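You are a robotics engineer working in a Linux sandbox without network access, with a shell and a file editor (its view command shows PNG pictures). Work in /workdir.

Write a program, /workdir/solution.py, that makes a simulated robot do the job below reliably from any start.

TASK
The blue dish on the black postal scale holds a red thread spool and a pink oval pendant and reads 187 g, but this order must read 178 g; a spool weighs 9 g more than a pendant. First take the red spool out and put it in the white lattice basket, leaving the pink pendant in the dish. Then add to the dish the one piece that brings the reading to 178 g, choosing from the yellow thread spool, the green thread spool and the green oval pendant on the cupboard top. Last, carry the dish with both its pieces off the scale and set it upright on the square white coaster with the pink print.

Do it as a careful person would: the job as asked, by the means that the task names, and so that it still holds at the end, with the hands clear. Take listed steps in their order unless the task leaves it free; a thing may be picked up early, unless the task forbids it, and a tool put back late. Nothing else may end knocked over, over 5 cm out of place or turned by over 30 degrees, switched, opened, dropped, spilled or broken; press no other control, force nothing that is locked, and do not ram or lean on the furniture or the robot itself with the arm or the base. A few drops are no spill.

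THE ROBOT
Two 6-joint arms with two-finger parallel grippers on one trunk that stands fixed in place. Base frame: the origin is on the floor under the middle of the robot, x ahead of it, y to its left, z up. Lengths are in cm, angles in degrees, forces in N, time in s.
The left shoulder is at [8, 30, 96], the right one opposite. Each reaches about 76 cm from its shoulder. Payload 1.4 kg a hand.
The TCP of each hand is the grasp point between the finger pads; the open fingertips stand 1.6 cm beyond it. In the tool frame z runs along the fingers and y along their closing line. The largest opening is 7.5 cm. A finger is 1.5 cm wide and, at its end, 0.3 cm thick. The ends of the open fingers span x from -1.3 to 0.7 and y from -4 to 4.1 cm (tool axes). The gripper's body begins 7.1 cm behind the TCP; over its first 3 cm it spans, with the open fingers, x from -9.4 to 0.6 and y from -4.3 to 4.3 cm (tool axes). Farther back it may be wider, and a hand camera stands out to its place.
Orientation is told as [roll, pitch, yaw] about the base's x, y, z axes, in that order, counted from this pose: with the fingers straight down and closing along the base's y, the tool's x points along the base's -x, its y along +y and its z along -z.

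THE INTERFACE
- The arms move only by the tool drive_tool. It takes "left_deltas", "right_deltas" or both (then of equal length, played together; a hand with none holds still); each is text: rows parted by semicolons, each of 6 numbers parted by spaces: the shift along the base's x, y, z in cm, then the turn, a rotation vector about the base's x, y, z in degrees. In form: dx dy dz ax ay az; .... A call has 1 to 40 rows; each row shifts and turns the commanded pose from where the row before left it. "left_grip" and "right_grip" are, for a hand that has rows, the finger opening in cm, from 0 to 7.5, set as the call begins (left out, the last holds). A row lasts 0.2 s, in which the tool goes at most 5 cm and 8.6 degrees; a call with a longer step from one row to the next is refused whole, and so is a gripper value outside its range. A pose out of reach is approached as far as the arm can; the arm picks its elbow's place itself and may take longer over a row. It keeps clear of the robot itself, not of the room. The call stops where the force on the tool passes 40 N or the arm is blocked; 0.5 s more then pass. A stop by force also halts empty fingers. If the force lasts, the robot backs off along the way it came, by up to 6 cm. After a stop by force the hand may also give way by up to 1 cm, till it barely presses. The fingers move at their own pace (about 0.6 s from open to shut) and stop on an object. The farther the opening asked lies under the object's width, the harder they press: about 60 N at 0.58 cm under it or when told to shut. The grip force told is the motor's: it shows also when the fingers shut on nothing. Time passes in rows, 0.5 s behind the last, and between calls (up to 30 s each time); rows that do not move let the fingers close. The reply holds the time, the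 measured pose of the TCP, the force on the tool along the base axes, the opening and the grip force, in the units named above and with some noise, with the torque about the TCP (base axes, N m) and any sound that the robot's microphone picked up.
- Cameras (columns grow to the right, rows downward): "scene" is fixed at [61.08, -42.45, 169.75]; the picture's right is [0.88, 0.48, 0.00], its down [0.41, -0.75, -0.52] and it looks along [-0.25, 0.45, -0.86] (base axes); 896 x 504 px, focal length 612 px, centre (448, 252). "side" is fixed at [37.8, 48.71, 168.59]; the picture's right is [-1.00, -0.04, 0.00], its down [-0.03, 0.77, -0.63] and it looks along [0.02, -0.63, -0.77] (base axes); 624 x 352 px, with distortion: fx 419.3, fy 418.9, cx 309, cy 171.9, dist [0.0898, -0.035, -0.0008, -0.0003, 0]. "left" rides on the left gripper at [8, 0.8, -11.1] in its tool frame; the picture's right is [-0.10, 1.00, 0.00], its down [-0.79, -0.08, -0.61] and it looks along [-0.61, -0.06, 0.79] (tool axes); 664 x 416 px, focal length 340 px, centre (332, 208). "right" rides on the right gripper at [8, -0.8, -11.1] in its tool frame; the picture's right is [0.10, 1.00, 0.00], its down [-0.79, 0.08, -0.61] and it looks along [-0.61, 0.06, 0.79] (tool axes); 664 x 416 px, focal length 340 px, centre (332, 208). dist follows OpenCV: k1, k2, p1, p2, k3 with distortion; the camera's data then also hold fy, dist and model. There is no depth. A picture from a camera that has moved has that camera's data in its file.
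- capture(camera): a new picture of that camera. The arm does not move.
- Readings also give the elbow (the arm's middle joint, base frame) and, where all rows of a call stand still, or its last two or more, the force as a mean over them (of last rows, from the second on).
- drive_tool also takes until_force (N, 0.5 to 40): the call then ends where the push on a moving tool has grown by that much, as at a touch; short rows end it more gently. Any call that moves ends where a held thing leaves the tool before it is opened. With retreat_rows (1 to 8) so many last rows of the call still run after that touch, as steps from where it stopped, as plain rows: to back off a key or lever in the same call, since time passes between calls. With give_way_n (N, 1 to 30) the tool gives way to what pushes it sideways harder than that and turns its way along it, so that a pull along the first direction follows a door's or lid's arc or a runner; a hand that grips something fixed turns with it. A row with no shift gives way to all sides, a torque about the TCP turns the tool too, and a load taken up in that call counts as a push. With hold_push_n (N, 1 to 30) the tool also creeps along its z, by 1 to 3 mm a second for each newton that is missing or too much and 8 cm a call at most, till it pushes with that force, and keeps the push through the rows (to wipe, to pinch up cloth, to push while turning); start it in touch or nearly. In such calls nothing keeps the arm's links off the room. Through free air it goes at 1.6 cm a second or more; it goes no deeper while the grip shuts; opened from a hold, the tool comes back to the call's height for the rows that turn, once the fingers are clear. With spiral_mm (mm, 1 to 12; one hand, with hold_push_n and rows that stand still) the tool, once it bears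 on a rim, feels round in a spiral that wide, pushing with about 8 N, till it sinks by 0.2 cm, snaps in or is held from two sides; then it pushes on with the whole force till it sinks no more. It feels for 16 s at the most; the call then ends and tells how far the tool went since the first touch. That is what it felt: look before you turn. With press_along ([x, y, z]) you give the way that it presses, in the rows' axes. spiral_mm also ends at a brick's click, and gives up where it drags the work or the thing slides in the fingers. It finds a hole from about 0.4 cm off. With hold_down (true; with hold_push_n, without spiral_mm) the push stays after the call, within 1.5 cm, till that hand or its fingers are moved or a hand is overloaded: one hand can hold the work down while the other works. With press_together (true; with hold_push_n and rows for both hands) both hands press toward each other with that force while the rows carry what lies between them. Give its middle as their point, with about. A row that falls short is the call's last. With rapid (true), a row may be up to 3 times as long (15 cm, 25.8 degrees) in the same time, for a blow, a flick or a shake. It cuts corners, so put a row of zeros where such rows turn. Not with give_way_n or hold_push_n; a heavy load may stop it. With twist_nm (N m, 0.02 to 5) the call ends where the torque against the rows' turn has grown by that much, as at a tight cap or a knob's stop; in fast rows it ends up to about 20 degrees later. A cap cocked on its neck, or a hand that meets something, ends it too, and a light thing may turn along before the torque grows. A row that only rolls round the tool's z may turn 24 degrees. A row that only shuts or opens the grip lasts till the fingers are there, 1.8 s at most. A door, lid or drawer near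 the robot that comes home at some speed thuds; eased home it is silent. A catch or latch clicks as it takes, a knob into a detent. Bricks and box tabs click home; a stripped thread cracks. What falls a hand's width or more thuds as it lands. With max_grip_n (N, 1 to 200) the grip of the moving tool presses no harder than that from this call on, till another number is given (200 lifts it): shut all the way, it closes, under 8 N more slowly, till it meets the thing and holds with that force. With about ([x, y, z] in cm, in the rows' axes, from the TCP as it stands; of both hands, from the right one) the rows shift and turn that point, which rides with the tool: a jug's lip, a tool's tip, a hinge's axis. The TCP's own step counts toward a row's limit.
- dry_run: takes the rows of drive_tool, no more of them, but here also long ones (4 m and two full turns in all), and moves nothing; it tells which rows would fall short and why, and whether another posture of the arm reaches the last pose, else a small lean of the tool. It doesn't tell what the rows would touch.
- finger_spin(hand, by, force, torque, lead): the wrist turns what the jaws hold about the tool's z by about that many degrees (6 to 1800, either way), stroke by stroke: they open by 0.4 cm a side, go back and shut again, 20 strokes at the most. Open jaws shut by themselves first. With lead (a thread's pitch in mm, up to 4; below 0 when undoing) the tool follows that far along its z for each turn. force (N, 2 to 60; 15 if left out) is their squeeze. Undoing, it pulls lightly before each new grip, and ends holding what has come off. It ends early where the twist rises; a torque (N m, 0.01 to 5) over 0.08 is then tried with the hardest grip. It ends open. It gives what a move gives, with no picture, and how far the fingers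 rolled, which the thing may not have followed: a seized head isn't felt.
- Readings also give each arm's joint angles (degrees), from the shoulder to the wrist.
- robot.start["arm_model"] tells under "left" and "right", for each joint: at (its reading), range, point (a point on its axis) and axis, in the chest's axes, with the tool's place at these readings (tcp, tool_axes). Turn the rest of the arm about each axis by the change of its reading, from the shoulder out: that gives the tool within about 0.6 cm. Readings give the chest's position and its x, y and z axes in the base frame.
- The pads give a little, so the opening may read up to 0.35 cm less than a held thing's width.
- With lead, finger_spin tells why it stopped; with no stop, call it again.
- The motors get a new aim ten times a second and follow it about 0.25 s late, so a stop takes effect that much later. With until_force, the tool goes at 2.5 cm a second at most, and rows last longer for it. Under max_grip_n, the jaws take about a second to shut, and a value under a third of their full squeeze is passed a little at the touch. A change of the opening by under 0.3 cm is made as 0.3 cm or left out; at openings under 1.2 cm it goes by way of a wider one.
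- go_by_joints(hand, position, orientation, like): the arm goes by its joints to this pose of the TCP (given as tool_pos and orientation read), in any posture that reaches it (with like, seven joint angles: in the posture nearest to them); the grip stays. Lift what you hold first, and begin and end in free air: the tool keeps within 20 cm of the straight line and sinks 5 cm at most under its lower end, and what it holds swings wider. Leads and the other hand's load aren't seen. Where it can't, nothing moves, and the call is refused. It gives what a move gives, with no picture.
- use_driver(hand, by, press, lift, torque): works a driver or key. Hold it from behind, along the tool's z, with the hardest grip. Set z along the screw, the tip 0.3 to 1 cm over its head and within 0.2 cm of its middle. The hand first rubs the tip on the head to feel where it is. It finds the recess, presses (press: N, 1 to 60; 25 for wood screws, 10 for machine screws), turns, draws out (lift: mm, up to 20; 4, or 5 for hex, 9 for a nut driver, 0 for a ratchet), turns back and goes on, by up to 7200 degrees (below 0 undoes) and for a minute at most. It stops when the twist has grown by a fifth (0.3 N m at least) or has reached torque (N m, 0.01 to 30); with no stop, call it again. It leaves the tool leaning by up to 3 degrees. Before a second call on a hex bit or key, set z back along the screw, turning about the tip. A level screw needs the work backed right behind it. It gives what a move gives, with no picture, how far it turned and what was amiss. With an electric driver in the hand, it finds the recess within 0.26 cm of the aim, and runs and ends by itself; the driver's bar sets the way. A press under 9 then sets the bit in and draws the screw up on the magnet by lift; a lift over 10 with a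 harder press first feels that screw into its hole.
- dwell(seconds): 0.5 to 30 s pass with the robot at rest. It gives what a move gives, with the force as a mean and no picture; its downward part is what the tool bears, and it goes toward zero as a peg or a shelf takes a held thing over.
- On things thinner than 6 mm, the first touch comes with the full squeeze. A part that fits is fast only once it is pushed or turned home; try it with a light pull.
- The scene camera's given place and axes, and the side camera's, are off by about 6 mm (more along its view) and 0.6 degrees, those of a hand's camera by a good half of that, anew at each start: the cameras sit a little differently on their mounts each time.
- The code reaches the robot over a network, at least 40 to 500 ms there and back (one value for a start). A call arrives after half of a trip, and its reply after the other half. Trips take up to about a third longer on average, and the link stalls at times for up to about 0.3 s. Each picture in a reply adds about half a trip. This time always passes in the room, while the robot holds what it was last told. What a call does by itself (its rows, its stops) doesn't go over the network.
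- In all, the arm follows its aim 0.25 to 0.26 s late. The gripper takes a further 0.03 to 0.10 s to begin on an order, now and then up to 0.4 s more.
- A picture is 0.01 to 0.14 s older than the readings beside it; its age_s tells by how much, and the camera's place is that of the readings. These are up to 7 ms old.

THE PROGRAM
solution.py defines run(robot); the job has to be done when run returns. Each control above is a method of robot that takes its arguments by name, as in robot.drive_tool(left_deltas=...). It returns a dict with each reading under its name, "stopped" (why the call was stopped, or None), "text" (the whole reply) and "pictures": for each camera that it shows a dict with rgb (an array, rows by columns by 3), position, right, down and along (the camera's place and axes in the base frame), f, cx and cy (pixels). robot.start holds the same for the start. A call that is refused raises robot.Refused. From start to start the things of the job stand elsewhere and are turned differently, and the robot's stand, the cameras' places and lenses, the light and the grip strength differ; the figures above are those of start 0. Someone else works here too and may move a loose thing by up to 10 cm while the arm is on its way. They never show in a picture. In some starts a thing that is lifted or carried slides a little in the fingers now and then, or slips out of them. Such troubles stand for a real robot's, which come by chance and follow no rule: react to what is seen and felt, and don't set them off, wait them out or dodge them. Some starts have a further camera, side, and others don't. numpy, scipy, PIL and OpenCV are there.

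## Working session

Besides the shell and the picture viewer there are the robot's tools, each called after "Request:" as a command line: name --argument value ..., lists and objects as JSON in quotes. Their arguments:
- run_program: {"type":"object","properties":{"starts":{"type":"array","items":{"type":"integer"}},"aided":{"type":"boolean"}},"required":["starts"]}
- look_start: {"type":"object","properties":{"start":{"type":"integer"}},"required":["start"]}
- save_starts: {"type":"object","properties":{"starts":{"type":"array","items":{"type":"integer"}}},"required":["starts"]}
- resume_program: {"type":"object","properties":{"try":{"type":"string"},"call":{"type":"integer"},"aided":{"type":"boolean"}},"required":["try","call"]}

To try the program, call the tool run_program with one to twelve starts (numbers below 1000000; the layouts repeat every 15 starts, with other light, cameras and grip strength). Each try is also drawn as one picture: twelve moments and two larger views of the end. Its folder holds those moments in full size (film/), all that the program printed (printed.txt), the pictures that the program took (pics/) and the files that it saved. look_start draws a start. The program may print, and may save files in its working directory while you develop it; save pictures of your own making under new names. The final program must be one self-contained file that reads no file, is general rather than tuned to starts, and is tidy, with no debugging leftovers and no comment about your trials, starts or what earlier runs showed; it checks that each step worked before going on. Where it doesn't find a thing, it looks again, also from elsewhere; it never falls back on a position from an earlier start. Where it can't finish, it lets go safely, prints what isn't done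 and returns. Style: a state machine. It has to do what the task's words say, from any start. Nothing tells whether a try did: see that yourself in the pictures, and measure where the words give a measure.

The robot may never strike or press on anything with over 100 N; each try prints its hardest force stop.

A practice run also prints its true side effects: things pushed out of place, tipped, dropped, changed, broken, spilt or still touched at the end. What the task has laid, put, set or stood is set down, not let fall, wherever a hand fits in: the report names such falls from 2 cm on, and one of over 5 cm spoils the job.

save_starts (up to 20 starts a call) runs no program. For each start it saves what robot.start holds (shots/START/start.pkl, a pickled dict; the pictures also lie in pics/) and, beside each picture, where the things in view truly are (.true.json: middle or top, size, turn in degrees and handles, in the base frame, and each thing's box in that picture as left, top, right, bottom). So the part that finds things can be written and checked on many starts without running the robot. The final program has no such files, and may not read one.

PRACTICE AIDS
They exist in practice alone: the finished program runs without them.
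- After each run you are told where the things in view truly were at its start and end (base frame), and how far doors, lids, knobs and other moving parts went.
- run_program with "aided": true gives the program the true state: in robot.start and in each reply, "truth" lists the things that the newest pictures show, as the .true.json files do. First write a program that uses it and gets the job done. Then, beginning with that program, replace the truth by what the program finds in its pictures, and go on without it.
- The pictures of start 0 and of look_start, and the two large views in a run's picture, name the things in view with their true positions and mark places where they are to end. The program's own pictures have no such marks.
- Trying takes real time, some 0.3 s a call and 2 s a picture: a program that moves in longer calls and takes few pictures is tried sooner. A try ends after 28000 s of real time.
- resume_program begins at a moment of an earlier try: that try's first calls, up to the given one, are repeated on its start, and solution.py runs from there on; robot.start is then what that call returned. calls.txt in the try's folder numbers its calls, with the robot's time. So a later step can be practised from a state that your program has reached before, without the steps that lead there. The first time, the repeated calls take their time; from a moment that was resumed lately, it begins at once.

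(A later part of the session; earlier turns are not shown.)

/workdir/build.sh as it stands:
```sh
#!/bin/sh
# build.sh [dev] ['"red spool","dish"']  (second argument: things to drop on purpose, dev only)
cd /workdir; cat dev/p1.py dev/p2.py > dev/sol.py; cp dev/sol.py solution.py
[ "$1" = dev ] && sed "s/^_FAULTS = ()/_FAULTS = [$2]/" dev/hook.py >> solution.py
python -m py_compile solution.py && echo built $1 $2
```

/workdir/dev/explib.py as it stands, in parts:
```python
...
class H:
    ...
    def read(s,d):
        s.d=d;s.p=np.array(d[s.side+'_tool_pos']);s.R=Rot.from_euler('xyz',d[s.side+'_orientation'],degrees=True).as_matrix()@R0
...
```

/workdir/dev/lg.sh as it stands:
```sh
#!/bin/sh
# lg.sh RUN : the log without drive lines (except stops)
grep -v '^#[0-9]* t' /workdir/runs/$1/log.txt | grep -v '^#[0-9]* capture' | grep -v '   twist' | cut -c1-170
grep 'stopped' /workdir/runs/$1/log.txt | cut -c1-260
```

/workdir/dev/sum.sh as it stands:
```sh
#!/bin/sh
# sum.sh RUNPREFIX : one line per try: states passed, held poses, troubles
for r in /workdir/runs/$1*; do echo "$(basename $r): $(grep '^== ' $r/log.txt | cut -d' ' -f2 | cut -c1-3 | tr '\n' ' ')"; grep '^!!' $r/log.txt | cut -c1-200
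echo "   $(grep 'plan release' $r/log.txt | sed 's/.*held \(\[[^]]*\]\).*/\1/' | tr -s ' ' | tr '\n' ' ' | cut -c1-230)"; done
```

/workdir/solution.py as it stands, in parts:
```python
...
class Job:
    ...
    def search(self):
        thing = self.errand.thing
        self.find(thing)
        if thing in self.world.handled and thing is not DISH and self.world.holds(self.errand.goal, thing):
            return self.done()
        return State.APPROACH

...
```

Request:
run_program --starts '[25,26,28,31]' --aided true

```text
start 25: the program ran to its end; ended at 239 s after 170 calls; force stops 0; side effects: none; picture: runs/022_start25/film.png
truly, at the start (base frame, cm): thread spool middle [52.2, -2.8, 89.3], turned -94.0 degrees; white basket middle [47.0, -21.0, 88.0], turned -90.0 degrees; green resin pendant middle [48.4, 13.4, 85.4], turned -21.0 degrees; blue bead dish middle [52.6, -1.0, 89.3], turned -90.0 degrees; pink inked coaster middle [58.9, 16.2, 85.2], turned -154.0 degrees; thread spool middle [41.0, 23.0, 87.1], turned -90.0 degrees; pink paper tape middle [47.8, -23.5, 86.0], turned -141.0 degrees; thread spool middle [59.0, 31.0, 87.1], turned -90.0 degrees; purple paper tape middle [45.8, -17.7, 86.8], turned -141.0 degrees; postal scale tare button middle [42.2, -6.5, 86.9], slid to -0.0 (shut 0.0, open 0.2); postal scale middle [50.8, -1.0, 85.9], turned -90.0 degrees; pink resin pendant middle [54.1, -0.7, 87.6], turned -87.0 degrees; sponge middle [65.0, -25.0, 86.6]; desk lamp middle [58.9, -39.0, 107.8], turned -90.0 degrees; tags drawer middle [76.2, 31.0, 87.4], slid to 0.0 (shut 0.0, open 11.0); charms drawer middle [76.2, 31.0, 94.3], slid to 0.0 (shut 0.0, open 11.0)
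truly, at the end (base frame, cm): thread spool middle [49.5, -19.9, 87.4], turned -134.0 degrees; white basket middle [47.0, -21.0, 88.0], turned -90.0 degrees; green resin pendant middle [58.0, 15.1, 86.7], turned 9.0 degrees; blue bead dish middle [58.7, 16.3, 87.9], turned -89.0 degrees; pink inked coaster middle [58.9, 16.2, 85.2], turned -154.0 degrees; thread spool middle [41.0, 23.0, 87.1], turned -90.0 degrees; pink paper tape middle [47.8, -23.5, 86.0], turned -141.0 degrees; purple paper tape middle [45.8, -17.7, 86.8], turned -141.0 degrees; postal scale tare button middle [42.2, -6.5, 86.9], slid to -0.0 (shut 0.0, open 0.2); thread spool middle [59.0, 31.0, 87.1], turned -90.0 degrees; desk lamp middle [58.9, -39.0, 107.8], turned -90.0 degrees; postal scale middle [50.8, -1.0, 85.9], turned -90.0 degrees; sponge middle [65.0, -25.0, 86.6]; pink resin pendant middle [60.2, 14.6, 86.6], turned -75.0 degrees
truly, parts that move: postal scale tare button slides from 0 (shut) to 2 (open) mm: -0 at the start, -0 to -0 on the way, -0 at the end; tags drawer slides from 0 (shut) to 110 (open) mm: 0 at the start, 0 to 0 on the way, 0 at the end; charms drawer slides from 0 (shut) to 110 (open) mm: 0 at the start, 0 to 0 on the way, 0 at the end; erasers drawer slides from 0 (shut) to 110 (open) mm: 0 at the start, 0 to 0 on the way, 0 at the end; tape drawer slides from 0 (shut) to 110 (open) mm: 0 at the start, 0 to 0 on the way, 0 at the end; resin lamp start key slides from 0 (shut) to 2 (open) mm: -0 at the start, -0 to -0 on the way, -0 at the end; glue remover spray trigger turns from 0 (shut) to 20 (open) degrees: -0 at the start, -0 to -0 on the way, -0 at the end; desk lamp switch slides from 0 (shut) to 2 (open) mm: -0 at the start, -0 to -0 on the way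, -0 at the end
CARRY: dropped
CHECK: the green pendant in the dish doesn't show

start 26: the program ran to its end; ended at 333 s after 205 calls; force stops 0; side effects: none; picture: runs/022_start26/film.png
truly, at the start (base frame, cm): thread spool middle [52.2, -2.8, 89.3], turned -94.0 degrees; white basket middle [47.0, -21.0, 88.0], turned -90.0 degrees; green resin pendant middle [44.6, 12.9, 85.4], turned -15.0 degrees; blue bead dish middle [52.6, -1.0, 89.3], turned -90.0 degrees; pink inked coaster middle [57.3, 20.9, 85.2], turned 134.0 degrees; thread spool middle [41.0, 23.0, 87.1], turned -90.0 degrees; pink paper tape middle [47.8, -23.5, 86.0], turned -141.0 degrees; thread spool middle [59.0, 31.0, 87.1], turned -90.0 degrees; purple paper tape middle [45.8, -17.7, 86.8], turned -141.0 degrees; postal scale tare button middle [42.2, -6.5, 86.9], slid to -0.0 (shut 0.0, open 0.2); postal scale middle [50.8, -1.0, 85.9], turned -90.0 degrees; pink resin pendant middle [54.1, -0.7, 87.6], turned -87.0 degrees; sponge middle [65.0, -25.0, 86.6]; desk lamp middle [58.9, -39.0, 107.8], turned -90.0 degrees; tags drawer middle [76.2, 31.0, 87.4], slid to 0.0 (shut 0.0, open 11.0); charms drawer middle [76.2, 31.0, 94.3], slid to 0.0 (shut 0.0, open 11.0)
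truly, at the end (base frame, cm): thread spool middle [49.6, -19.9, 87.4], turned -124.0 degrees; white basket middle [47.3, -20.9, 88.0], turned -90.0 degrees; green resin pendant middle [55.9, 19.9, 86.1], turned -67.0 degrees; blue bead dish middle [57.3, 20.9, 87.9], turned -88.0 degrees; pink inked coaster middle [57.3, 20.9, 85.2], turned 134.0 degrees; thread spool middle [41.0, 23.0, 87.1], turned -90.0 degrees; pink paper tape middle [48.1, -23.4, 86.0], turned -141.0 degrees; purple paper tape middle [46.1, -17.6, 86.8], turned -141.0 degrees; postal scale tare button middle [42.2, -7.1, 86.9], slid to -0.0 (shut 0.0, open 0.2); thread spool middle [59.0, 31.0, 87.1], turned -90.0 degrees; pink resin pendant middle [58.7, 21.5, 86.1], turned -86.0 degrees; desk lamp middle [58.9, -39.0, 107.8], turned -90.0 degrees; postal scale middle [50.6, -1.3, 85.9], turned -88.0 degrees; sponge middle [65.0, -25.0, 86.6]; desk lamp switch middle [66.1, -43.7, 87.2], slid to -0.0 (shut 0.0, open 0.2)
truly, parts that move: postal scale tare button slides from 0 (shut) to 2 (open) mm: -0 at the start, -0 to -0 on the way, -0 at the end; tags drawer slides from 0 (shut) to 110 (open) mm: 0 at the start, 0 to 0 on the way, 0 at the end; charms drawer slides from 0 (shut) to 110 (open) mm: 0 at the start, 0 to 0 on the way, 0 at the end; erasers drawer slides from 0 (shut) to 110 (open) mm: 0 at the start, 0 to 0 on the way, 0 at the end; tape drawer slides from 0 (shut) to 110 (open) mm: 0 at the start, 0 to 0 on the way, 0 at the end; resin lamp start key slides from 0 (shut) to 2 (open) mm: -0 at the start, -0 to -0 on the way, -0 at the end; desk lamp switch slides from 0 (shut) to 2 (open) mm: -0 at the start, -0 to -0 on the way, -0 at the end; glue remover spray trigger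 turns from 0 (shut) to 20 (open) degrees: -0 at the start, -0 to -0 on the way, -0 at the end
CARRY: dropped

start 28: the program ran to its end; ended at 184 s after 140 calls; force stops 0; side effects: none; picture: runs/022_start28/film.png
truly, at the start (base frame, cm): thread spool middle [52.2, -2.8, 89.3], turned -94.0 degrees; white basket middle [47.0, -21.0, 88.0], turned -90.0 degrees; green resin pendant middle [41.1, 14.1, 85.4], turned 178.0 degrees; blue bead dish middle [52.6, -1.0, 89.3], turned -90.0 degrees; pink inked coaster middle [57.9, 20.2, 85.2], turned -129.0 degrees; thread spool middle [41.0, 23.0, 87.1], turned -90.0 degrees; pink paper tape middle [47.8, -23.5, 86.0], turned -141.0 degrees; thread spool middle [59.0, 31.0, 87.1], turned -90.0 degrees; purple paper tape middle [45.8, -17.7, 86.8], turned -141.0 degrees; postal scale tare button middle [42.2, -6.5, 86.9], slid to -0.0 (shut 0.0, open 0.2); postal scale middle [50.8, -1.0, 85.9], turned -90.0 degrees; pink resin pendant middle [54.1, -0.7, 87.6], turned -87.0 degrees; sponge middle [65.0, -25.0, 86.6]; desk lamp middle [58.9, -39.0, 107.8], turned -90.0 degrees; tags drawer middle [76.2, 31.0, 87.4], slid to 0.0 (shut 0.0, open 11.0); charms drawer middle [76.2, 31.0, 94.3], slid to 0.0 (shut 0.0, open 11.0)
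truly, at the end (base frame, cm): thread spool middle [49.6, -19.6, 87.4], turned -124.0 degrees; white basket middle [47.0, -21.0, 88.0], turned -90.0 degrees; green resin pendant middle [57.5, 18.8, 86.4], turned -68.0 degrees; blue bead dish middle [58.0, 20.2, 87.9], turned -90.0 degrees; pink inked coaster middle [57.9, 20.2, 85.2], turned -129.0 degrees; thread spool middle [41.0, 23.0, 87.1], turned -90.0 degrees; pink paper tape middle [47.8, -23.5, 86.0], turned -141.0 degrees; purple paper tape middle [45.8, -17.7, 86.8], turned -141.0 degrees; postal scale tare button middle [42.2, -6.5, 86.9], slid to -0.0 (shut 0.0, open 0.2); thread spool middle [59.0, 31.0, 87.1], turned -90.0 degrees; desk lamp middle [58.9, -39.0, 107.8], turned -90.0 degrees; pink resin pendant middle [59.8, 20.2, 86.1], turned -89.0 degrees; postal scale middle [50.8, -1.0, 85.9], turned -90.0 degrees; sponge middle [65.0, -25.0, 86.6]; desk lamp switch middle [66.1, -43.7, 87.2], slid to -0.0 (shut 0.0, open 0.2)
truly, parts that move: postal scale tare button slides from 0 (shut) to 2 (open) mm: -0 at the start, -0 to -0 on the way, -0 at the end; tags drawer slides from 0 (shut) to 110 (open) mm: 0 at the start, 0 to 0 on the way, 0 at the end; charms drawer slides from 0 (shut) to 110 (open) mm: 0 at the start, 0 to 0 on the way, 0 at the end; erasers drawer slides from 0 (shut) to 110 (open) mm: 0 at the start, 0 to 0 on the way, 0 at the end; thread drawer slides from 0 (shut) to 110 (open) mm: 0 at the start, 0 to 0 on the way, 0 at the end; tape drawer slides from 0 (shut) to 110 (open) mm: 0 at the start, 0 to 0 on the way, 0 at the end; clips drawer slides from 0 (shut) to 110 (open) mm: 0 at the start, 0 to 0 on the way, 0 at the end; desk lamp switch slides from 0 (shut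) to 2 (open) mm: -0 at the start, -0 to -0 on the way, -0 at the end
CARRY: dropped

start 31: the program ran to its end; ended at 220 s after 170 calls; force stops 0; side effects: none; picture: runs/022_start31/film.png
truly, at the start (base frame, cm): thread spool middle [57.2, -2.8, 89.3], turned -94.0 degrees; white basket middle [52.0, -21.0, 88.0], turned -90.0 degrees; green resin pendant middle [47.6, 13.5, 85.4], turned -34.0 degrees; blue bead dish middle [57.6, -1.0, 89.3], turned -90.0 degrees; pink inked coaster middle [65.6, 15.4, 85.2], turned -85.0 degrees; thread spool middle [46.0, 23.0, 87.1], turned -90.0 degrees; pink paper tape middle [52.8, -23.5, 86.0], turned -141.0 degrees; purple paper tape middle [50.8, -17.7, 86.8], turned -141.0 degrees; postal scale tare button middle [47.2, -6.5, 86.9], slid to -0.0 (shut 0.0, open 0.2); thread spool middle [64.0, 31.0, 87.1], turned -90.0 degrees; sponge middle [70.0, -25.0, 86.6]; desk lamp middle [63.9, -39.0, 107.8], turned -90.0 degrees; postal scale middle [55.8, -1.0, 85.9], turned -90.0 degrees; desk lamp switch middle [71.1, -43.7, 87.2], slid to -0.0 (shut 0.0, open 0.2); pink resin pendant middle [59.1, -0.7, 87.6], turned -87.0 degrees; tags drawer middle [81.2, 31.0, 87.4], slid to 0.0 (shut 0.0, open 11.0)
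truly, at the end (base frame, cm): thread spool middle [54.9, -19.8, 87.4], turned -123.0 degrees; white basket middle [52.4, -21.0, 88.0], turned -90.0 degrees; green resin pendant middle [65.6, 14.9, 86.7], turned -12.0 degrees; blue bead dish middle [65.8, 15.6, 87.9], turned -89.0 degrees; pink inked coaster middle [65.6, 15.4, 85.2], turned -85.0 degrees; thread spool middle [46.0, 23.0, 87.1], turned -90.0 degrees; purple paper tape middle [51.3, -17.7, 86.8], turned -141.0 degrees; pink paper tape middle [53.2, -23.5, 86.0], turned -141.0 degrees; postal scale tare button middle [47.2, -6.5, 86.9], slid to -0.0 (shut 0.0, open 0.2); thread spool middle [64.0, 31.0, 87.1], turned -90.0 degrees; postal scale middle [55.8, -1.0, 85.9], turned -90.0 degrees; desk lamp middle [63.9, -39.0, 107.8], turned -90.0 degrees
truly, parts that move: postal scale tare button slides from 0 (shut) to 2 (open) mm: -0 at the start, -0 to -0 on the way, -0 at the end; desk lamp switch slides from 0 (shut) to 2 (open) mm: -0 at the start, -0 to -0 on the way, -0 at the end; tags drawer slides from 0 (shut) to 110 (open) mm: 0 at the start, 0 to 0 on the way, 0 at the end; charms drawer slides from 0 (shut) to 110 (open) mm: 0 at the start, 0 to 0 on the way, 0 at the end; middle craft cupboard door turns from 0 (shut) to 108 (open) degrees: 0 at the start, 0 to 0 on the way, 0 at the end; erasers drawer slides from 0 (shut) to 110 (open) mm: 0 at the start, 0 to 0 on the way, 0 at the end; tape drawer slides from 0 (shut) to 110 (open) mm: 0 at the start, 0 to 0 on the way, 0 at the end; glue remover spray trigger turns from 0 (shut) to 20 (open) degrees: -0 at the start, -0 to -0 on the way, -0 at the end
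CARRY: dropped
```

```bash
cd /workdir; sh dev/sum.sh 022; sh dev/lg.sh 022_start26 | sed -n '/DROPPED/,$p' | grep -v 'fit \(scale\|basket\)' | head -120
```

```text
022_start25: sur cho che sea app tak car set che cho che sea app tak car rec sur cho che sea app tak car set che rec sur cho che cho che sea app tak car set che cho fin 
!! DROPPED green pendant 0.58 [49.71  4.16 95.34]
!! Setback('dropped')
!! Setback("the green pendant in the dish doesn't show")
   [1.36 0.03 3.87] [1.31 0.02 3.88] [1.3 0.03 3.89] [ 0.03 -0.01 1.78] [0.24 0.01 1.97] [0.24 0.01 1.97] [0.24 0.01 1.97] [ 0.92 -4.63 5.49] [ 0.91 -4.67 5.54] [ 0.91 -4.67 5.53] 
022_start26: sur cho che sea app tak car set che cho che sea app tak car rec sur cho che sea app tak app tak app app app tak car set che cho che sea app tak car set che cho fin 
!! DROPPED green pendant 0.25 [46.29  9.47 95.24]
!! Setback('dropped')
   [1.65 0.02 3.75] [1.62 0.01 3.76] [1.6 0. 3.77] [0.53 0.01 1.87] [ 0.68 -0. 1.85] [0.69 0. 1.85] [0.69 0. 1.85] [ 0.97 -4.65 5.02] [ 0.96 -4.6 4.93] [ 1. -4.52 4.85] 
022_start28: sur cho che sea app tak car set che cho che sea app che sea app tak app tak car rec sur cho che cho che sea app tak car set che cho fin 
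!! DROPPED green pendant 0.61 [49.91  3.53 95.28]
!! Setback('dropped')
   [1.68 0.01 3.6 ] [1.66 0.02 3.61] [1.65 0.02 3.62] [ 0.33 -0.01 1.83] [ 0.99 -4.71 4.8 ] [ 0.97 -4.69 4.78] [ 0.97 -4.7 4.79] 
022_start31: sur cho che sea app tak car set che cho che sea app tak car rec sur cho che sea app tak app tak car set che cho che sea app tak car set che cho fin 
!! DROPPED green pendant 0.48 [51.75  6.12 95.24]
!! Setback('dropped')
   [ 1.99 -0.01 3.07] [ 1.98 -0.06 3.08] [ 1.96 -0.06 3.09] [0.7 0.02 1.8 ] [0.59 0.01 1.8 ] [0.59 0.01 1.81] [0.6 0.01 1.82] [ 2.38 -4.64 4.18] [ 2.38 -4.63 4.17] [ 2.38 -4.64 4.17] 
!! DROPPED green pendant 0.25 [46.29  9.47 95.24]
!! Setback('dropped')
== recover the green pendant in the dish cpu 8.1
== survey the green pendant in the dish cpu 8.1
   fit coaster [56.65 20.13 85.94] lean 0.0 share 1.00 shown 1.00 err [-0.65 -0.77  0.94] true tilt 0
   fit dish [51.97 -0.97 88.64] lean 0.8 share 0.97 shown 1.00 err [-0.62  0.07  1.89] true tilt 0
   NOFIT pendant that lies face down 1 [ 64.56 -21.95  84.99] share 0.27 shown 1.00
   NOFIT pendant that lies face down 1 [40.67 23.58 85.  ] share 0.25 shown 1.00
   NOFIT pendant that lies face down 1 [41.42 22.56 84.98] share 0.42 shown 1.00
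== choose the green pendant in the dish cpu 8.9
== check the green pendant in the dish cpu 8.9
   fit dish [52.52 -1.23 86.84] lean 0.2 share 0.97 shown 1.00 err [-0.08 -0.22  0.09] true tilt 0
   fit green pendant [46.49  9.53 84.89] lean 0.2 share 0.64 shown 1.00 err [ 0.09  0.53 -0.16] true tilt 0
   fit green pendant [46.75 10.22 84.39] lean 10.5 share 0.67 shown 1.00 err [ 0.35  1.29 -0.67] true tilt 0
   fit pink pendant [54.   -0.49 87.4 ] lean 0.9 share 0.81 shown 1.00 err [-0.11  0.21  0.15] true tilt 0
== search the green pendant in the dish cpu 9.1
   fit green pendant [46.23  9.39 84.93] lean 0.4 share 0.78 shown 1.00 err [-0.17  0.39 -0.12] true tilt 0
== approach the green pendant in the dish cpu 9.2
   plan grasp [45.89  8.91 86.74] heading 54 az 44 lean 28
   fit green pendant [46.29  9.42 84.96] lean 0.3 share 0.71 shown 1.00 err [-0.11  0.42 -0.09] true tilt 0
   NOFIT scale 11 [50.54 -1.11 85.07] share 1.00 shown 0.21
   NOFIT yellow spool 0
   NOFIT yellow spool 0
   NOFIT green spool 0
   NOFIT green spool 0
   plan grasp [45.95  8.95 86.74] heading 54 az 44 lean 28
== take the green pendant in the dish cpu 10.5
   lowered, off [0.02 0.02 0.31] 0.3deg
   fit green pendant [45.92  9.39 85.22] lean 0.1 share 0.61 shown 1.00 err [-0.48  0.39  0.17] true tilt 0
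   NOFIT green pendant 4 [45.88  9.33 85.27] share 0.60 shown 1.00
   lowered, off [0.56 0.76 0.6 ] 1.2deg
   NOFIT green pendant 4 [45.75  9.   84.89] share 0.49 shown 1.00
   NOFIT green pendant 4 [46.63 10.76 84.11] share 0.51 shown 1.00
   NOFIT pendant that lies face down 1 [42.08 28.52 85.02] share 0.19 shown 0.88
== approach the green pendant in the dish cpu 10.9
   plan grasp [45.58  8.91 86.74] heading 55 az 44 lean 28
   fit green pendant [46.24  9.23 84.91] lean 0.4 share 0.79 shown 1.00 err [-0.17  0.23 -0.14] true tilt 0
   NOFIT scale 11 [50.41 -1.46 85.05] share 1.00 shown 0.19
   NOFIT yellow spool 0
   NOFIT yellow spool 0
   NOFIT green spool 0
   NOFIT green spool 0
   plan grasp [45.89  8.75 86.74] heading 54 az 44 lean 28
== take the green pendant in the dish cpu 12.0
   lowered, off [ 0.08  0.15 -0.2 ] 0.3deg
   fit green pendant [45.88  9.5  85.11] lean 0.2 share 0.64 shown 1.00 err [-0.52  0.5   0.06] true tilt 0
   fit green pendant [45.85  9.46 85.13] lean 0.6 share 0.62 shown 1.00 err [-0.55  0.47  0.08] true tilt 0
   lowered, off [0.48 0.51 0.88] 1.1deg
   NOFIT green pendant 4 [45.76  9.34 84.89] share 0.57 shown 1.00
   fit green pendant [46.44 10.51 84.4 ] lean 10.9 share 0.61 shown 1.00 err [ 0.07  1.56 -0.65] true tilt 0
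== approach the green pendant in the dish cpu 12.3
   plan grasp [46.02 10.09 87.06] heading 45 az 45 lean 28
   fit green pendant [46.4   9.72 85.45] lean 0.9 share 0.89 shown 1.00 err [-0.    0.72  0.4 ] true tilt 0
   NOFIT scale 11 [50. -1. 85.] share 0.97 shown 0.24
   NOFIT yellow spool 1 [43.9   8.1  84.96] share 0.08 shown 1.00
   NOFIT yellow spool 1 [44.51  9.42 85.84] share 0.26 shown 1.00
   NOFIT green spool 0
   NOFIT green spool 0
   plan grasp [45.76  9.55 86.73] heading 14 az 45 lean 32
== approach the green pendant in the dish cpu 13.7
   plan grasp [45.67  9.66 86.71] heading 4 az 45 lean 36
   fit green pendant [46.82  9.49 85.11] lean 0.7 share 0.94 shown 1.00 err [0.41 0.48 0.06] true tilt 0
   NOFIT yellow spool 1 [42.6   9.   84.95] share 0.19 shown 1.00
   NOFIT yellow spool 1 [43.39  8.94 85.51] share 0.29 shown 1.00
   NOFIT green spool 0
   NOFIT green spool 0
   plan grasp [46.74  8.83 86.98] heading 84 az 44 lean 32
== approach the green pendant in the dish cpu 15.2
   plan grasp [46.74  8.83 86.98] heading 84 az 44 lean 32
   fit green pendant [46.08  9.52 84.9 ] lean 0.5 share 0.69 shown 1.00 err [-0.32  0.52 -0.15] true tilt 0
   fit green pendant [46.07  9.43 85.03] lean 8.1 share 0.76 shown 1.00 err [-0.31  0.48 -0.02] true tilt 0
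   NOFIT scale 11 [53.39 -1.81 85.  ] share 1.00 shown 0.12
   NOFIT yellow spool 0
   NOFIT yellow spool 0
   NOFIT green spool 0
   NOFIT green spool 0
   plan grasp [45.83  8.99 86.74] heading 65 az 44 lean 28
== take the green pendant in the dish cpu 16.7
   lowered, off [0.02 0.05 0.47] 0.3deg
   fit green pendant [45.8   9.54 85.41] lean 0.2 share 0.65 shown 1.00 err [-0.6   0.54  0.36] true tilt 0
   fit green pendant [45.77  9.45 85.48] lean 0.8 share 0.65 shown 1.00 err [-0.63  0.46  0.43] true tilt 0
   lowered, off [0.19 0.27 0.73] 0.8deg
   NOFIT green pendant 4 [45.67  9.39 85.05] share 0.54 shown 1.00
   NOFIT green pendant 4 [45.6   9.16 85.15] share 0.53 shown 1.00
   fit green pendant [45.66  9.45 86.06] lean 1.4 share 0.74 shown 0.92 err [-0.44  0.76 -0.09] true tilt 1
== carry the green pendant in the dish cpu 17.1
   plan release [50.78 -2.22 89.1 ] heading 35 az 32 lean 28 held [ 0.68 -0.    1.85] [ -3.93  28.3  -15.02] foot [-1.52 -0.88  0.35]
   fit green pendant [51.76 -1.74 93.66] lean 0.4 share 0.85 shown 0.93 err [ 0.16  0.66 -0.19] true tilt 2
   fit dish [52.41 -1.49 86.85] lean 0.2 share 0.90 shown 0.93 err [ 0.01 -0.2   0.1 ] true tilt 0
   fit pink pendant [53.85 -0.76 87.27] lean 0.7 share 0.82 shown 1.00 err [-0.06  0.24  0.02] true tilt 0
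   plan release [50.68 -2.55 89.1 ] heading 35 az 32 lean 28 held [0.69 0.   1.85] [ -3.75  28.13 -15.05] foot [-1.52 -0.87  0.35]
== set_down the green pendant in the dish cpu 18.5
   lowered, off [ 0.   -0.02  0.18] 0.6deg
   fit green pendant [51.75 -1.95 92.01] lean 0.3 share 0.82 shown 0.93 err [ 0.15  0.65 -0.24] true tilt 1
   fit dish [52.46 -1.5  86.85] lean 0.2 share 0.92 shown 0.88 err [ 0.05 -0.2   0.1 ] true tilt 0
   fit pink pendant [53.87 -0.72 87.23] lean 0.4 share 0.77 shown 0.96 err [-0.03  0.28 -0.02] true tilt 0
   plan release [50.72 -2.53 89.11] heading 35 az 32 lean 28 held [0.69 0.   1.85] [ -3.55  27.82 -15.1 ] foot [-1.52 -0.87  0.35]
   lowered, off [ 0.11 -0.04  0.32] 0.5deg
   lowered, off [0.33 0.27 0.08] 1.1deg
== check the green pendant in the dish cpu 19.4
   fit dish [52.33 -1.45 86.77] lean 0.1 share 0.98 shown 0.96 err [-0.06 -0.14  0.02] true tilt 0
== choose the dish on the coaster cpu 19.6
== check the dish on the coaster cpu 19.6
   fit coaster [57.23 20.92 84.97] lean 1.4 share 1.00 shown 1.00 err [-0.07  0.01 -0.03] true tilt 0
   NOFIT yellow spool 0
   NOFIT yellow spool 0
   fit green spool [59.53 30.7  84.8 ] lean 1.4 share 0.90 shown 1.00
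== search the dish on the coaster cpu 19.7
   fit dish [52.42 -1.56 86.95] lean 0.3 share 0.99 shown 0.96 err [ 0.01 -0.25  0.2 ] true tilt 0
== approach the dish on the coaster cpu 19.9
   plan grasp [48.83  2.9  90.72] heading 36 az -32 lean 22
   fit dish [52.14 -1.29 86.72] lean 0.7 share 0.93 shown 0.91 err [-0.23 -0.01 -0.03] true tilt 0
   fit pink pendant [53.73 -0.58 87.23] lean 0.6 share 0.88 shown 1.00 err [-0.17  0.42 -0.02] true tilt 0
   plan grasp [48.67  3.03 90.72] heading 36 az -32 lean 22
== take the dish on the coaster cpu 20.2
   lowered, off [ 0.04  0.06 -0.86] 0.7deg
   fit dish [52.25 -1.39 86.78] lean 0.2 share 0.96 shown 0.89 err [-0.15 -0.08  0.03] true tilt 0
   lowered, off [ 0.01 -0.15  0.  ] 0.2deg
   fit dish [52.18 -1.61 86.73] lean 0.2 share 0.96 shown 0.84 err [-0.23 -0.31 -0.02] true tilt 0
   fit dish [51.93 -1.08 89.63] lean 2.0 share 0.97 shown 0.70 err [-0.13 -0.2   0.08] true tilt 2
```

```bash
cd /workdir && sh dev/lg.sh 022_start25 | sed -n '/DROPPED/,$p' | grep -v 'fit \(scale\|basket\)' | head -90
```

```text
!! DROPPED green pendant 0.58 [49.71  4.16 95.34]
!! Setback('dropped')
== recover the green pendant in the dish cpu 7.9
== survey the green pendant in the dish cpu 7.9
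   fit coaster [58.65 15.9  84.67] lean 0.1 share 1.00 shown 1.00 err [-0.25 -0.3  -0.33] true tilt 0
   fit dish [51.82 -1.94 87.58] lean 0.7 share 1.00 shown 1.00 err [-0.81 -0.94  0.83] true tilt 0
   fit pendant that lies face down [42.62 14.6  84.89] lean 1.4 share 0.98 shown 1.00
   NOFIT pendant that lies face down 1 [ 64.02 -21.4   84.99] share 0.42 shown 1.00
   fit pendant that lies face down [42.82 14.35 84.92] lean 0.4 share 1.00 shown 1.00
   NOFIT pendant that lies face down 1 [40.02 23.84 85.  ] share 0.31 shown 1.00
== choose the green pendant in the dish cpu 8.7
== check the green pendant in the dish cpu 8.7
   fit dish [52.32 -2.35 87.92] lean 0.1 share 1.00 shown 0.99 err [-0.29 -1.35  1.17] true tilt 0
   NOFIT green pendant 2
   NOFIT green pendant 2
   NOFIT pendant that lies face down 1 [ 65.49 -23.09  84.97] share 0.54 shown 1.00
   fit pendant that lies face down [53.93 -1.64 86.95] lean 1.4 share 0.85 shown 1.00
   fit pink pendant [53.76 -1.55 87.24] lean 0.8 share 0.82 shown 1.00 err [-0.35 -0.85 -0.01] true tilt 0
== search the green pendant in the dish cpu 8.9
   NOFIT green pendant 2
   NOFIT green pendant 2
   NOFIT pendant that lies face down 1 [ 66.76 -22.17  85.04] share 0.85 shown 0.42
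   NOFIT green pendant 2 [42.94 14.52 84.4 ] share 0.31 shown 1.00
   NOFIT green pendant 2 [43.17 14.4  83.68] share 0.44 shown 1.00
   fit pendant that lies face down [42.92 14.55 84.23] lean 1.3 share 0.81 shown 1.00
== approach the green pendant in the dish cpu 9.1
   plan grasp [42.76 14.53 86.68] heading 7 az -23 lean 8
   NOFIT green pendant 2 [43.27 14.52 84.65] share 0.44 shown 1.00
   NOFIT green pendant 2 [43.33 14.53 84.5 ] share 0.44 shown 1.00
   NOFIT pendant that lies face down 1 [ 65.51 -21.43  85.  ] share 0.41 shown 0.71
   fit pendant that lies face down [43.25 14.52 84.47] lean 1.2 share 1.00 shown 1.00
   fit yellow spool [41.08 22.43 85.42] lean 1.2 share 0.85 shown 1.00
   NOFIT green spool 0
   NOFIT green spool 0
   plan grasp [43.08 14.5  86.68] heading 7 az -23 lean 8
== take the green pendant in the dish cpu 10.0
   lowered, off [-0.03  0.05 -0.2 ] 0.3deg
   NOFIT green pendant 2 [43.26 14.32 85.14] share 0.44 shown 1.00
   NOFIT green pendant 2 [43.21 14.33 85.21] share 0.44 shown 1.00
   fit pendant that lies face down [43.24 14.33 84.96] lean 0.8 share 0.98 shown 1.00
   lowered, off [ 0.05 -0.03  0.9 ] 0.6deg
   NOFIT green pendant 2 [43.24 14.24 85.18] share 0.43 shown 1.00
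   NOFIT green pendant 2 [43.36 14.23 85.  ] share 0.40 shown 1.00
   NOFIT pendant that lies face down 1 [42.08 23.16 84.84] share 0.33 shown 1.00
   fit pendant that lies face down [43.22 14.24 85.01] lean 1.1 share 0.98 shown 1.00
   NOFIT green pendant 1 [43.41 14.47 87.06] share 0.38 shown 0.92
   NOFIT green pendant 1 [43.5  14.45 86.93] share 0.38 shown 0.92
== carry the green pendant in the dish cpu 10.3
   plan release [49.9  -2.1  89.51] heading -23 az -36 lean 24 held [0.24 0.01 1.97] [ -3.12   8.17 -37.29] foot [-1.93 -0.05  0.81]
   NOFIT green pendant 1 [51.51 -2.57 93.94] share 0.39 shown 0.92
   NOFIT green pendant 1 [51.48 -2.56 93.98] share 0.39 shown 0.92
   fit dish [52.33 -2.5  88.18] lean 0.2 share 0.99 shown 0.86 err [-0.28 -1.5   1.43] true tilt 0
   fit pink pendant [53.76 -1.68 87.24] lean 0.5 share 0.82 shown 1.00 err [-0.35 -0.98 -0.01] true tilt 0
   plan release [49.98 -1.72 89.53] heading -23 az -36 lean 24 held [0.24 0.01 1.97] [ -3.12   8.17 -37.29] foot [-1.86  0.47  0.83]
== set_down the green pendant in the dish cpu 11.8
   lowered, off [-0.03 -0.11  0.13] 2.8deg
   NOFIT green pendant 1 [51.58 -2.49 92.58] share 0.39 shown 0.92
   NOFIT green pendant 1 [51.56 -2.49 92.61] share 0.39 shown 0.92
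   fit dish [52.36 -2.45 86.83] lean 0.1 share 1.00 shown 0.86 err [-0.24 -1.44  0.08] true tilt 0
   fit pink pendant [53.9  -1.66 87.16] lean 0.7 share 0.86 shown 1.00 err [-0.2  -0.96 -0.09] true tilt 0
   plan release [50.03 -1.66 89.53] heading -23 az -36 lean 24 held [0.24 0.01 1.97] [ -3.12   8.17 -37.29] foot [-1.86  0.47  0.83]
   lowered, off [-0.01  0.19 -1.16] 1.9deg
   lowered, off [ 0.1  -0.07  0.09] 0.6deg
== check the green pendant in the dish cpu 12.7
   fit dish [52.17 -2.37 86.88] lean 0.2 share 1.00 shown 0.97 err [-0.42 -1.37  0.13] true tilt 0
   NOFIT green pendant 2 [50.06 -1.51 87.74] share 0.41 shown 0.47
   NOFIT green pendant 2 [50.27 -1.73 87.62] share 0.39 shown 0.53
   NOFIT pendant that lies face down 1 [ 65.63 -23.11  84.94] share 0.54 shown 1.00
   NOFIT pendant that lies face down 1 [50.58 -1.92 87.16] share 1.00 shown 0.52
!! Setback("the green pendant in the dish doesn't show")
== recover the green pendant in the dish cpu 12.9
== survey the green pendant in the dish cpu 12.9
   fit coaster [58.67 15.94 84.62] lean 0.2 share 1.00 shown 1.00 err [-0.23 -0.26 -0.38] true tilt 0
   fit dish [51.78 -1.98 87.66] lean 0.9 share 1.00 shown 1.00 err [-0.86 -1.    0.91] true tilt 0
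   fit pendant that lies face down [50.69 -0.7  86.99] lean 3.5 share 1.00 shown 1.00
   NOFIT pendant that lies face down 1 [ 64.69 -20.98  84.99] share 0.40 shown 1.00
   fit pendant that lies face down [50.83 -1.2  86.99] lean 17.1 share 1.00 shown 1.00
   NOFIT pendant that lies face down 1 [40.1  23.89 84.99] share 0.35 shown 1.00
== choose the green pendant in the dish cpu 13.6
== check the green pendant in the dish cpu 13.6
   fit dish [52.33 -2.35 86.66] lean 0.1 share 0.98 shown 1.00 err [-0.27 -1.35 -0.09] true tilt 0
   NOFIT green pendant 2 [50.29 -1.64 87.68] share 0.36 shown 0.58
   NOFIT green pendant 2 [50.64 -1.94 87.4 ] share 0.35 shown 0.71
   NOFIT pendant that lies face down 1 [ 65.61 -22.98  84.88] share 0.48 shown 1.00
   fit pendant that lies face down [51.14 -2.35 86.62] lean 15.1 share 0.97 shown 0.69
== choose the dish on the coaster cpu 13.9
== check the dish on the coaster cpu 13.9
   fit coaster [59.01 15.85 84.76] lean 0.5 share 1.00 shown 1.00 err [ 0.11 -0.36 -0.24] true tilt 0
   NOFIT yellow spool 0
   NOFIT yellow spool 0
```

```bash
cd /workdir && ./build.sh && python - <<'E'
import ast, re, collections
src=open('solution.py').read(); t=ast.parse(src)
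print(len(src.splitlines()),'lines; longest',max(map(len,src.splitlines())))
loads=collections.Counter(); attrs=collections.Counter()
for n in ast.walk(t):
    if isinstance(n,ast.Name) and isinstance(n.ctx,ast.Load): loads[n.id]+=1
    if isinstance(n,ast.Attribute) and isinstance(n.ctx,ast.Load): attrs[n.attr]+=1
for n in t.body:
    names=[]
    if isinstance(n,(ast.FunctionDef,ast.ClassDef)): names=[n.name]
    elif isinstance(n,ast.Assign): names=[x.id for tg in n.targets for x in ast.walk(tg) if isinstance(x,ast.Name)]
    elif isinstance(n,(ast.Import,ast.ImportFrom)): names=[a.asname or a.name for a in n.names]
    for k in names:
        if not loads[k]: print('unused global',k)
    if isinstance(n,ast.ClassDef):
        for m in n.body:
            if isinstance(m,ast.FunctionDef) and not m.name.startswith('__') and not attrs[m.name]: print('unused method',n.name,m.name)
            if isinstance(m,ast.AnnAssign) and not attrs[m.target.id]: print('unused field',n.name,m.target.id)
for n in ast.walk(t):
    if isinstance(n,ast.Attribute) and isinstance(n.ctx,ast.Store) and not attrs[n.attr]: print('attr never read',n.attr,n.lineno)
    if isinstance(n,ast.FunctionDef):
        st={x.id for x in ast.walk(n) if isinstance(x,ast.Name) and isinstance(x.ctx,ast.Store)}|{a.arg for a in n.args.args}
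        ld={x.id for x in ast.walk(n) if isinstance(x,ast.Name) and isinstance(x.ctx,ast.Load)}
        for k in st-ld-{'_','self'}: print('unused local',n.name,k)
print([l for l in src.splitlines() if re.search(r'open\(|pickle|truth|print\(|imwrite|TODO|trial|\btry \d|start \d',l)])
E
```

```text
built
1587 lines; longest 109
unused global run
['                print(f"{state.name}: {setback}")', '            print(f"Not done: {errand}.")']
```

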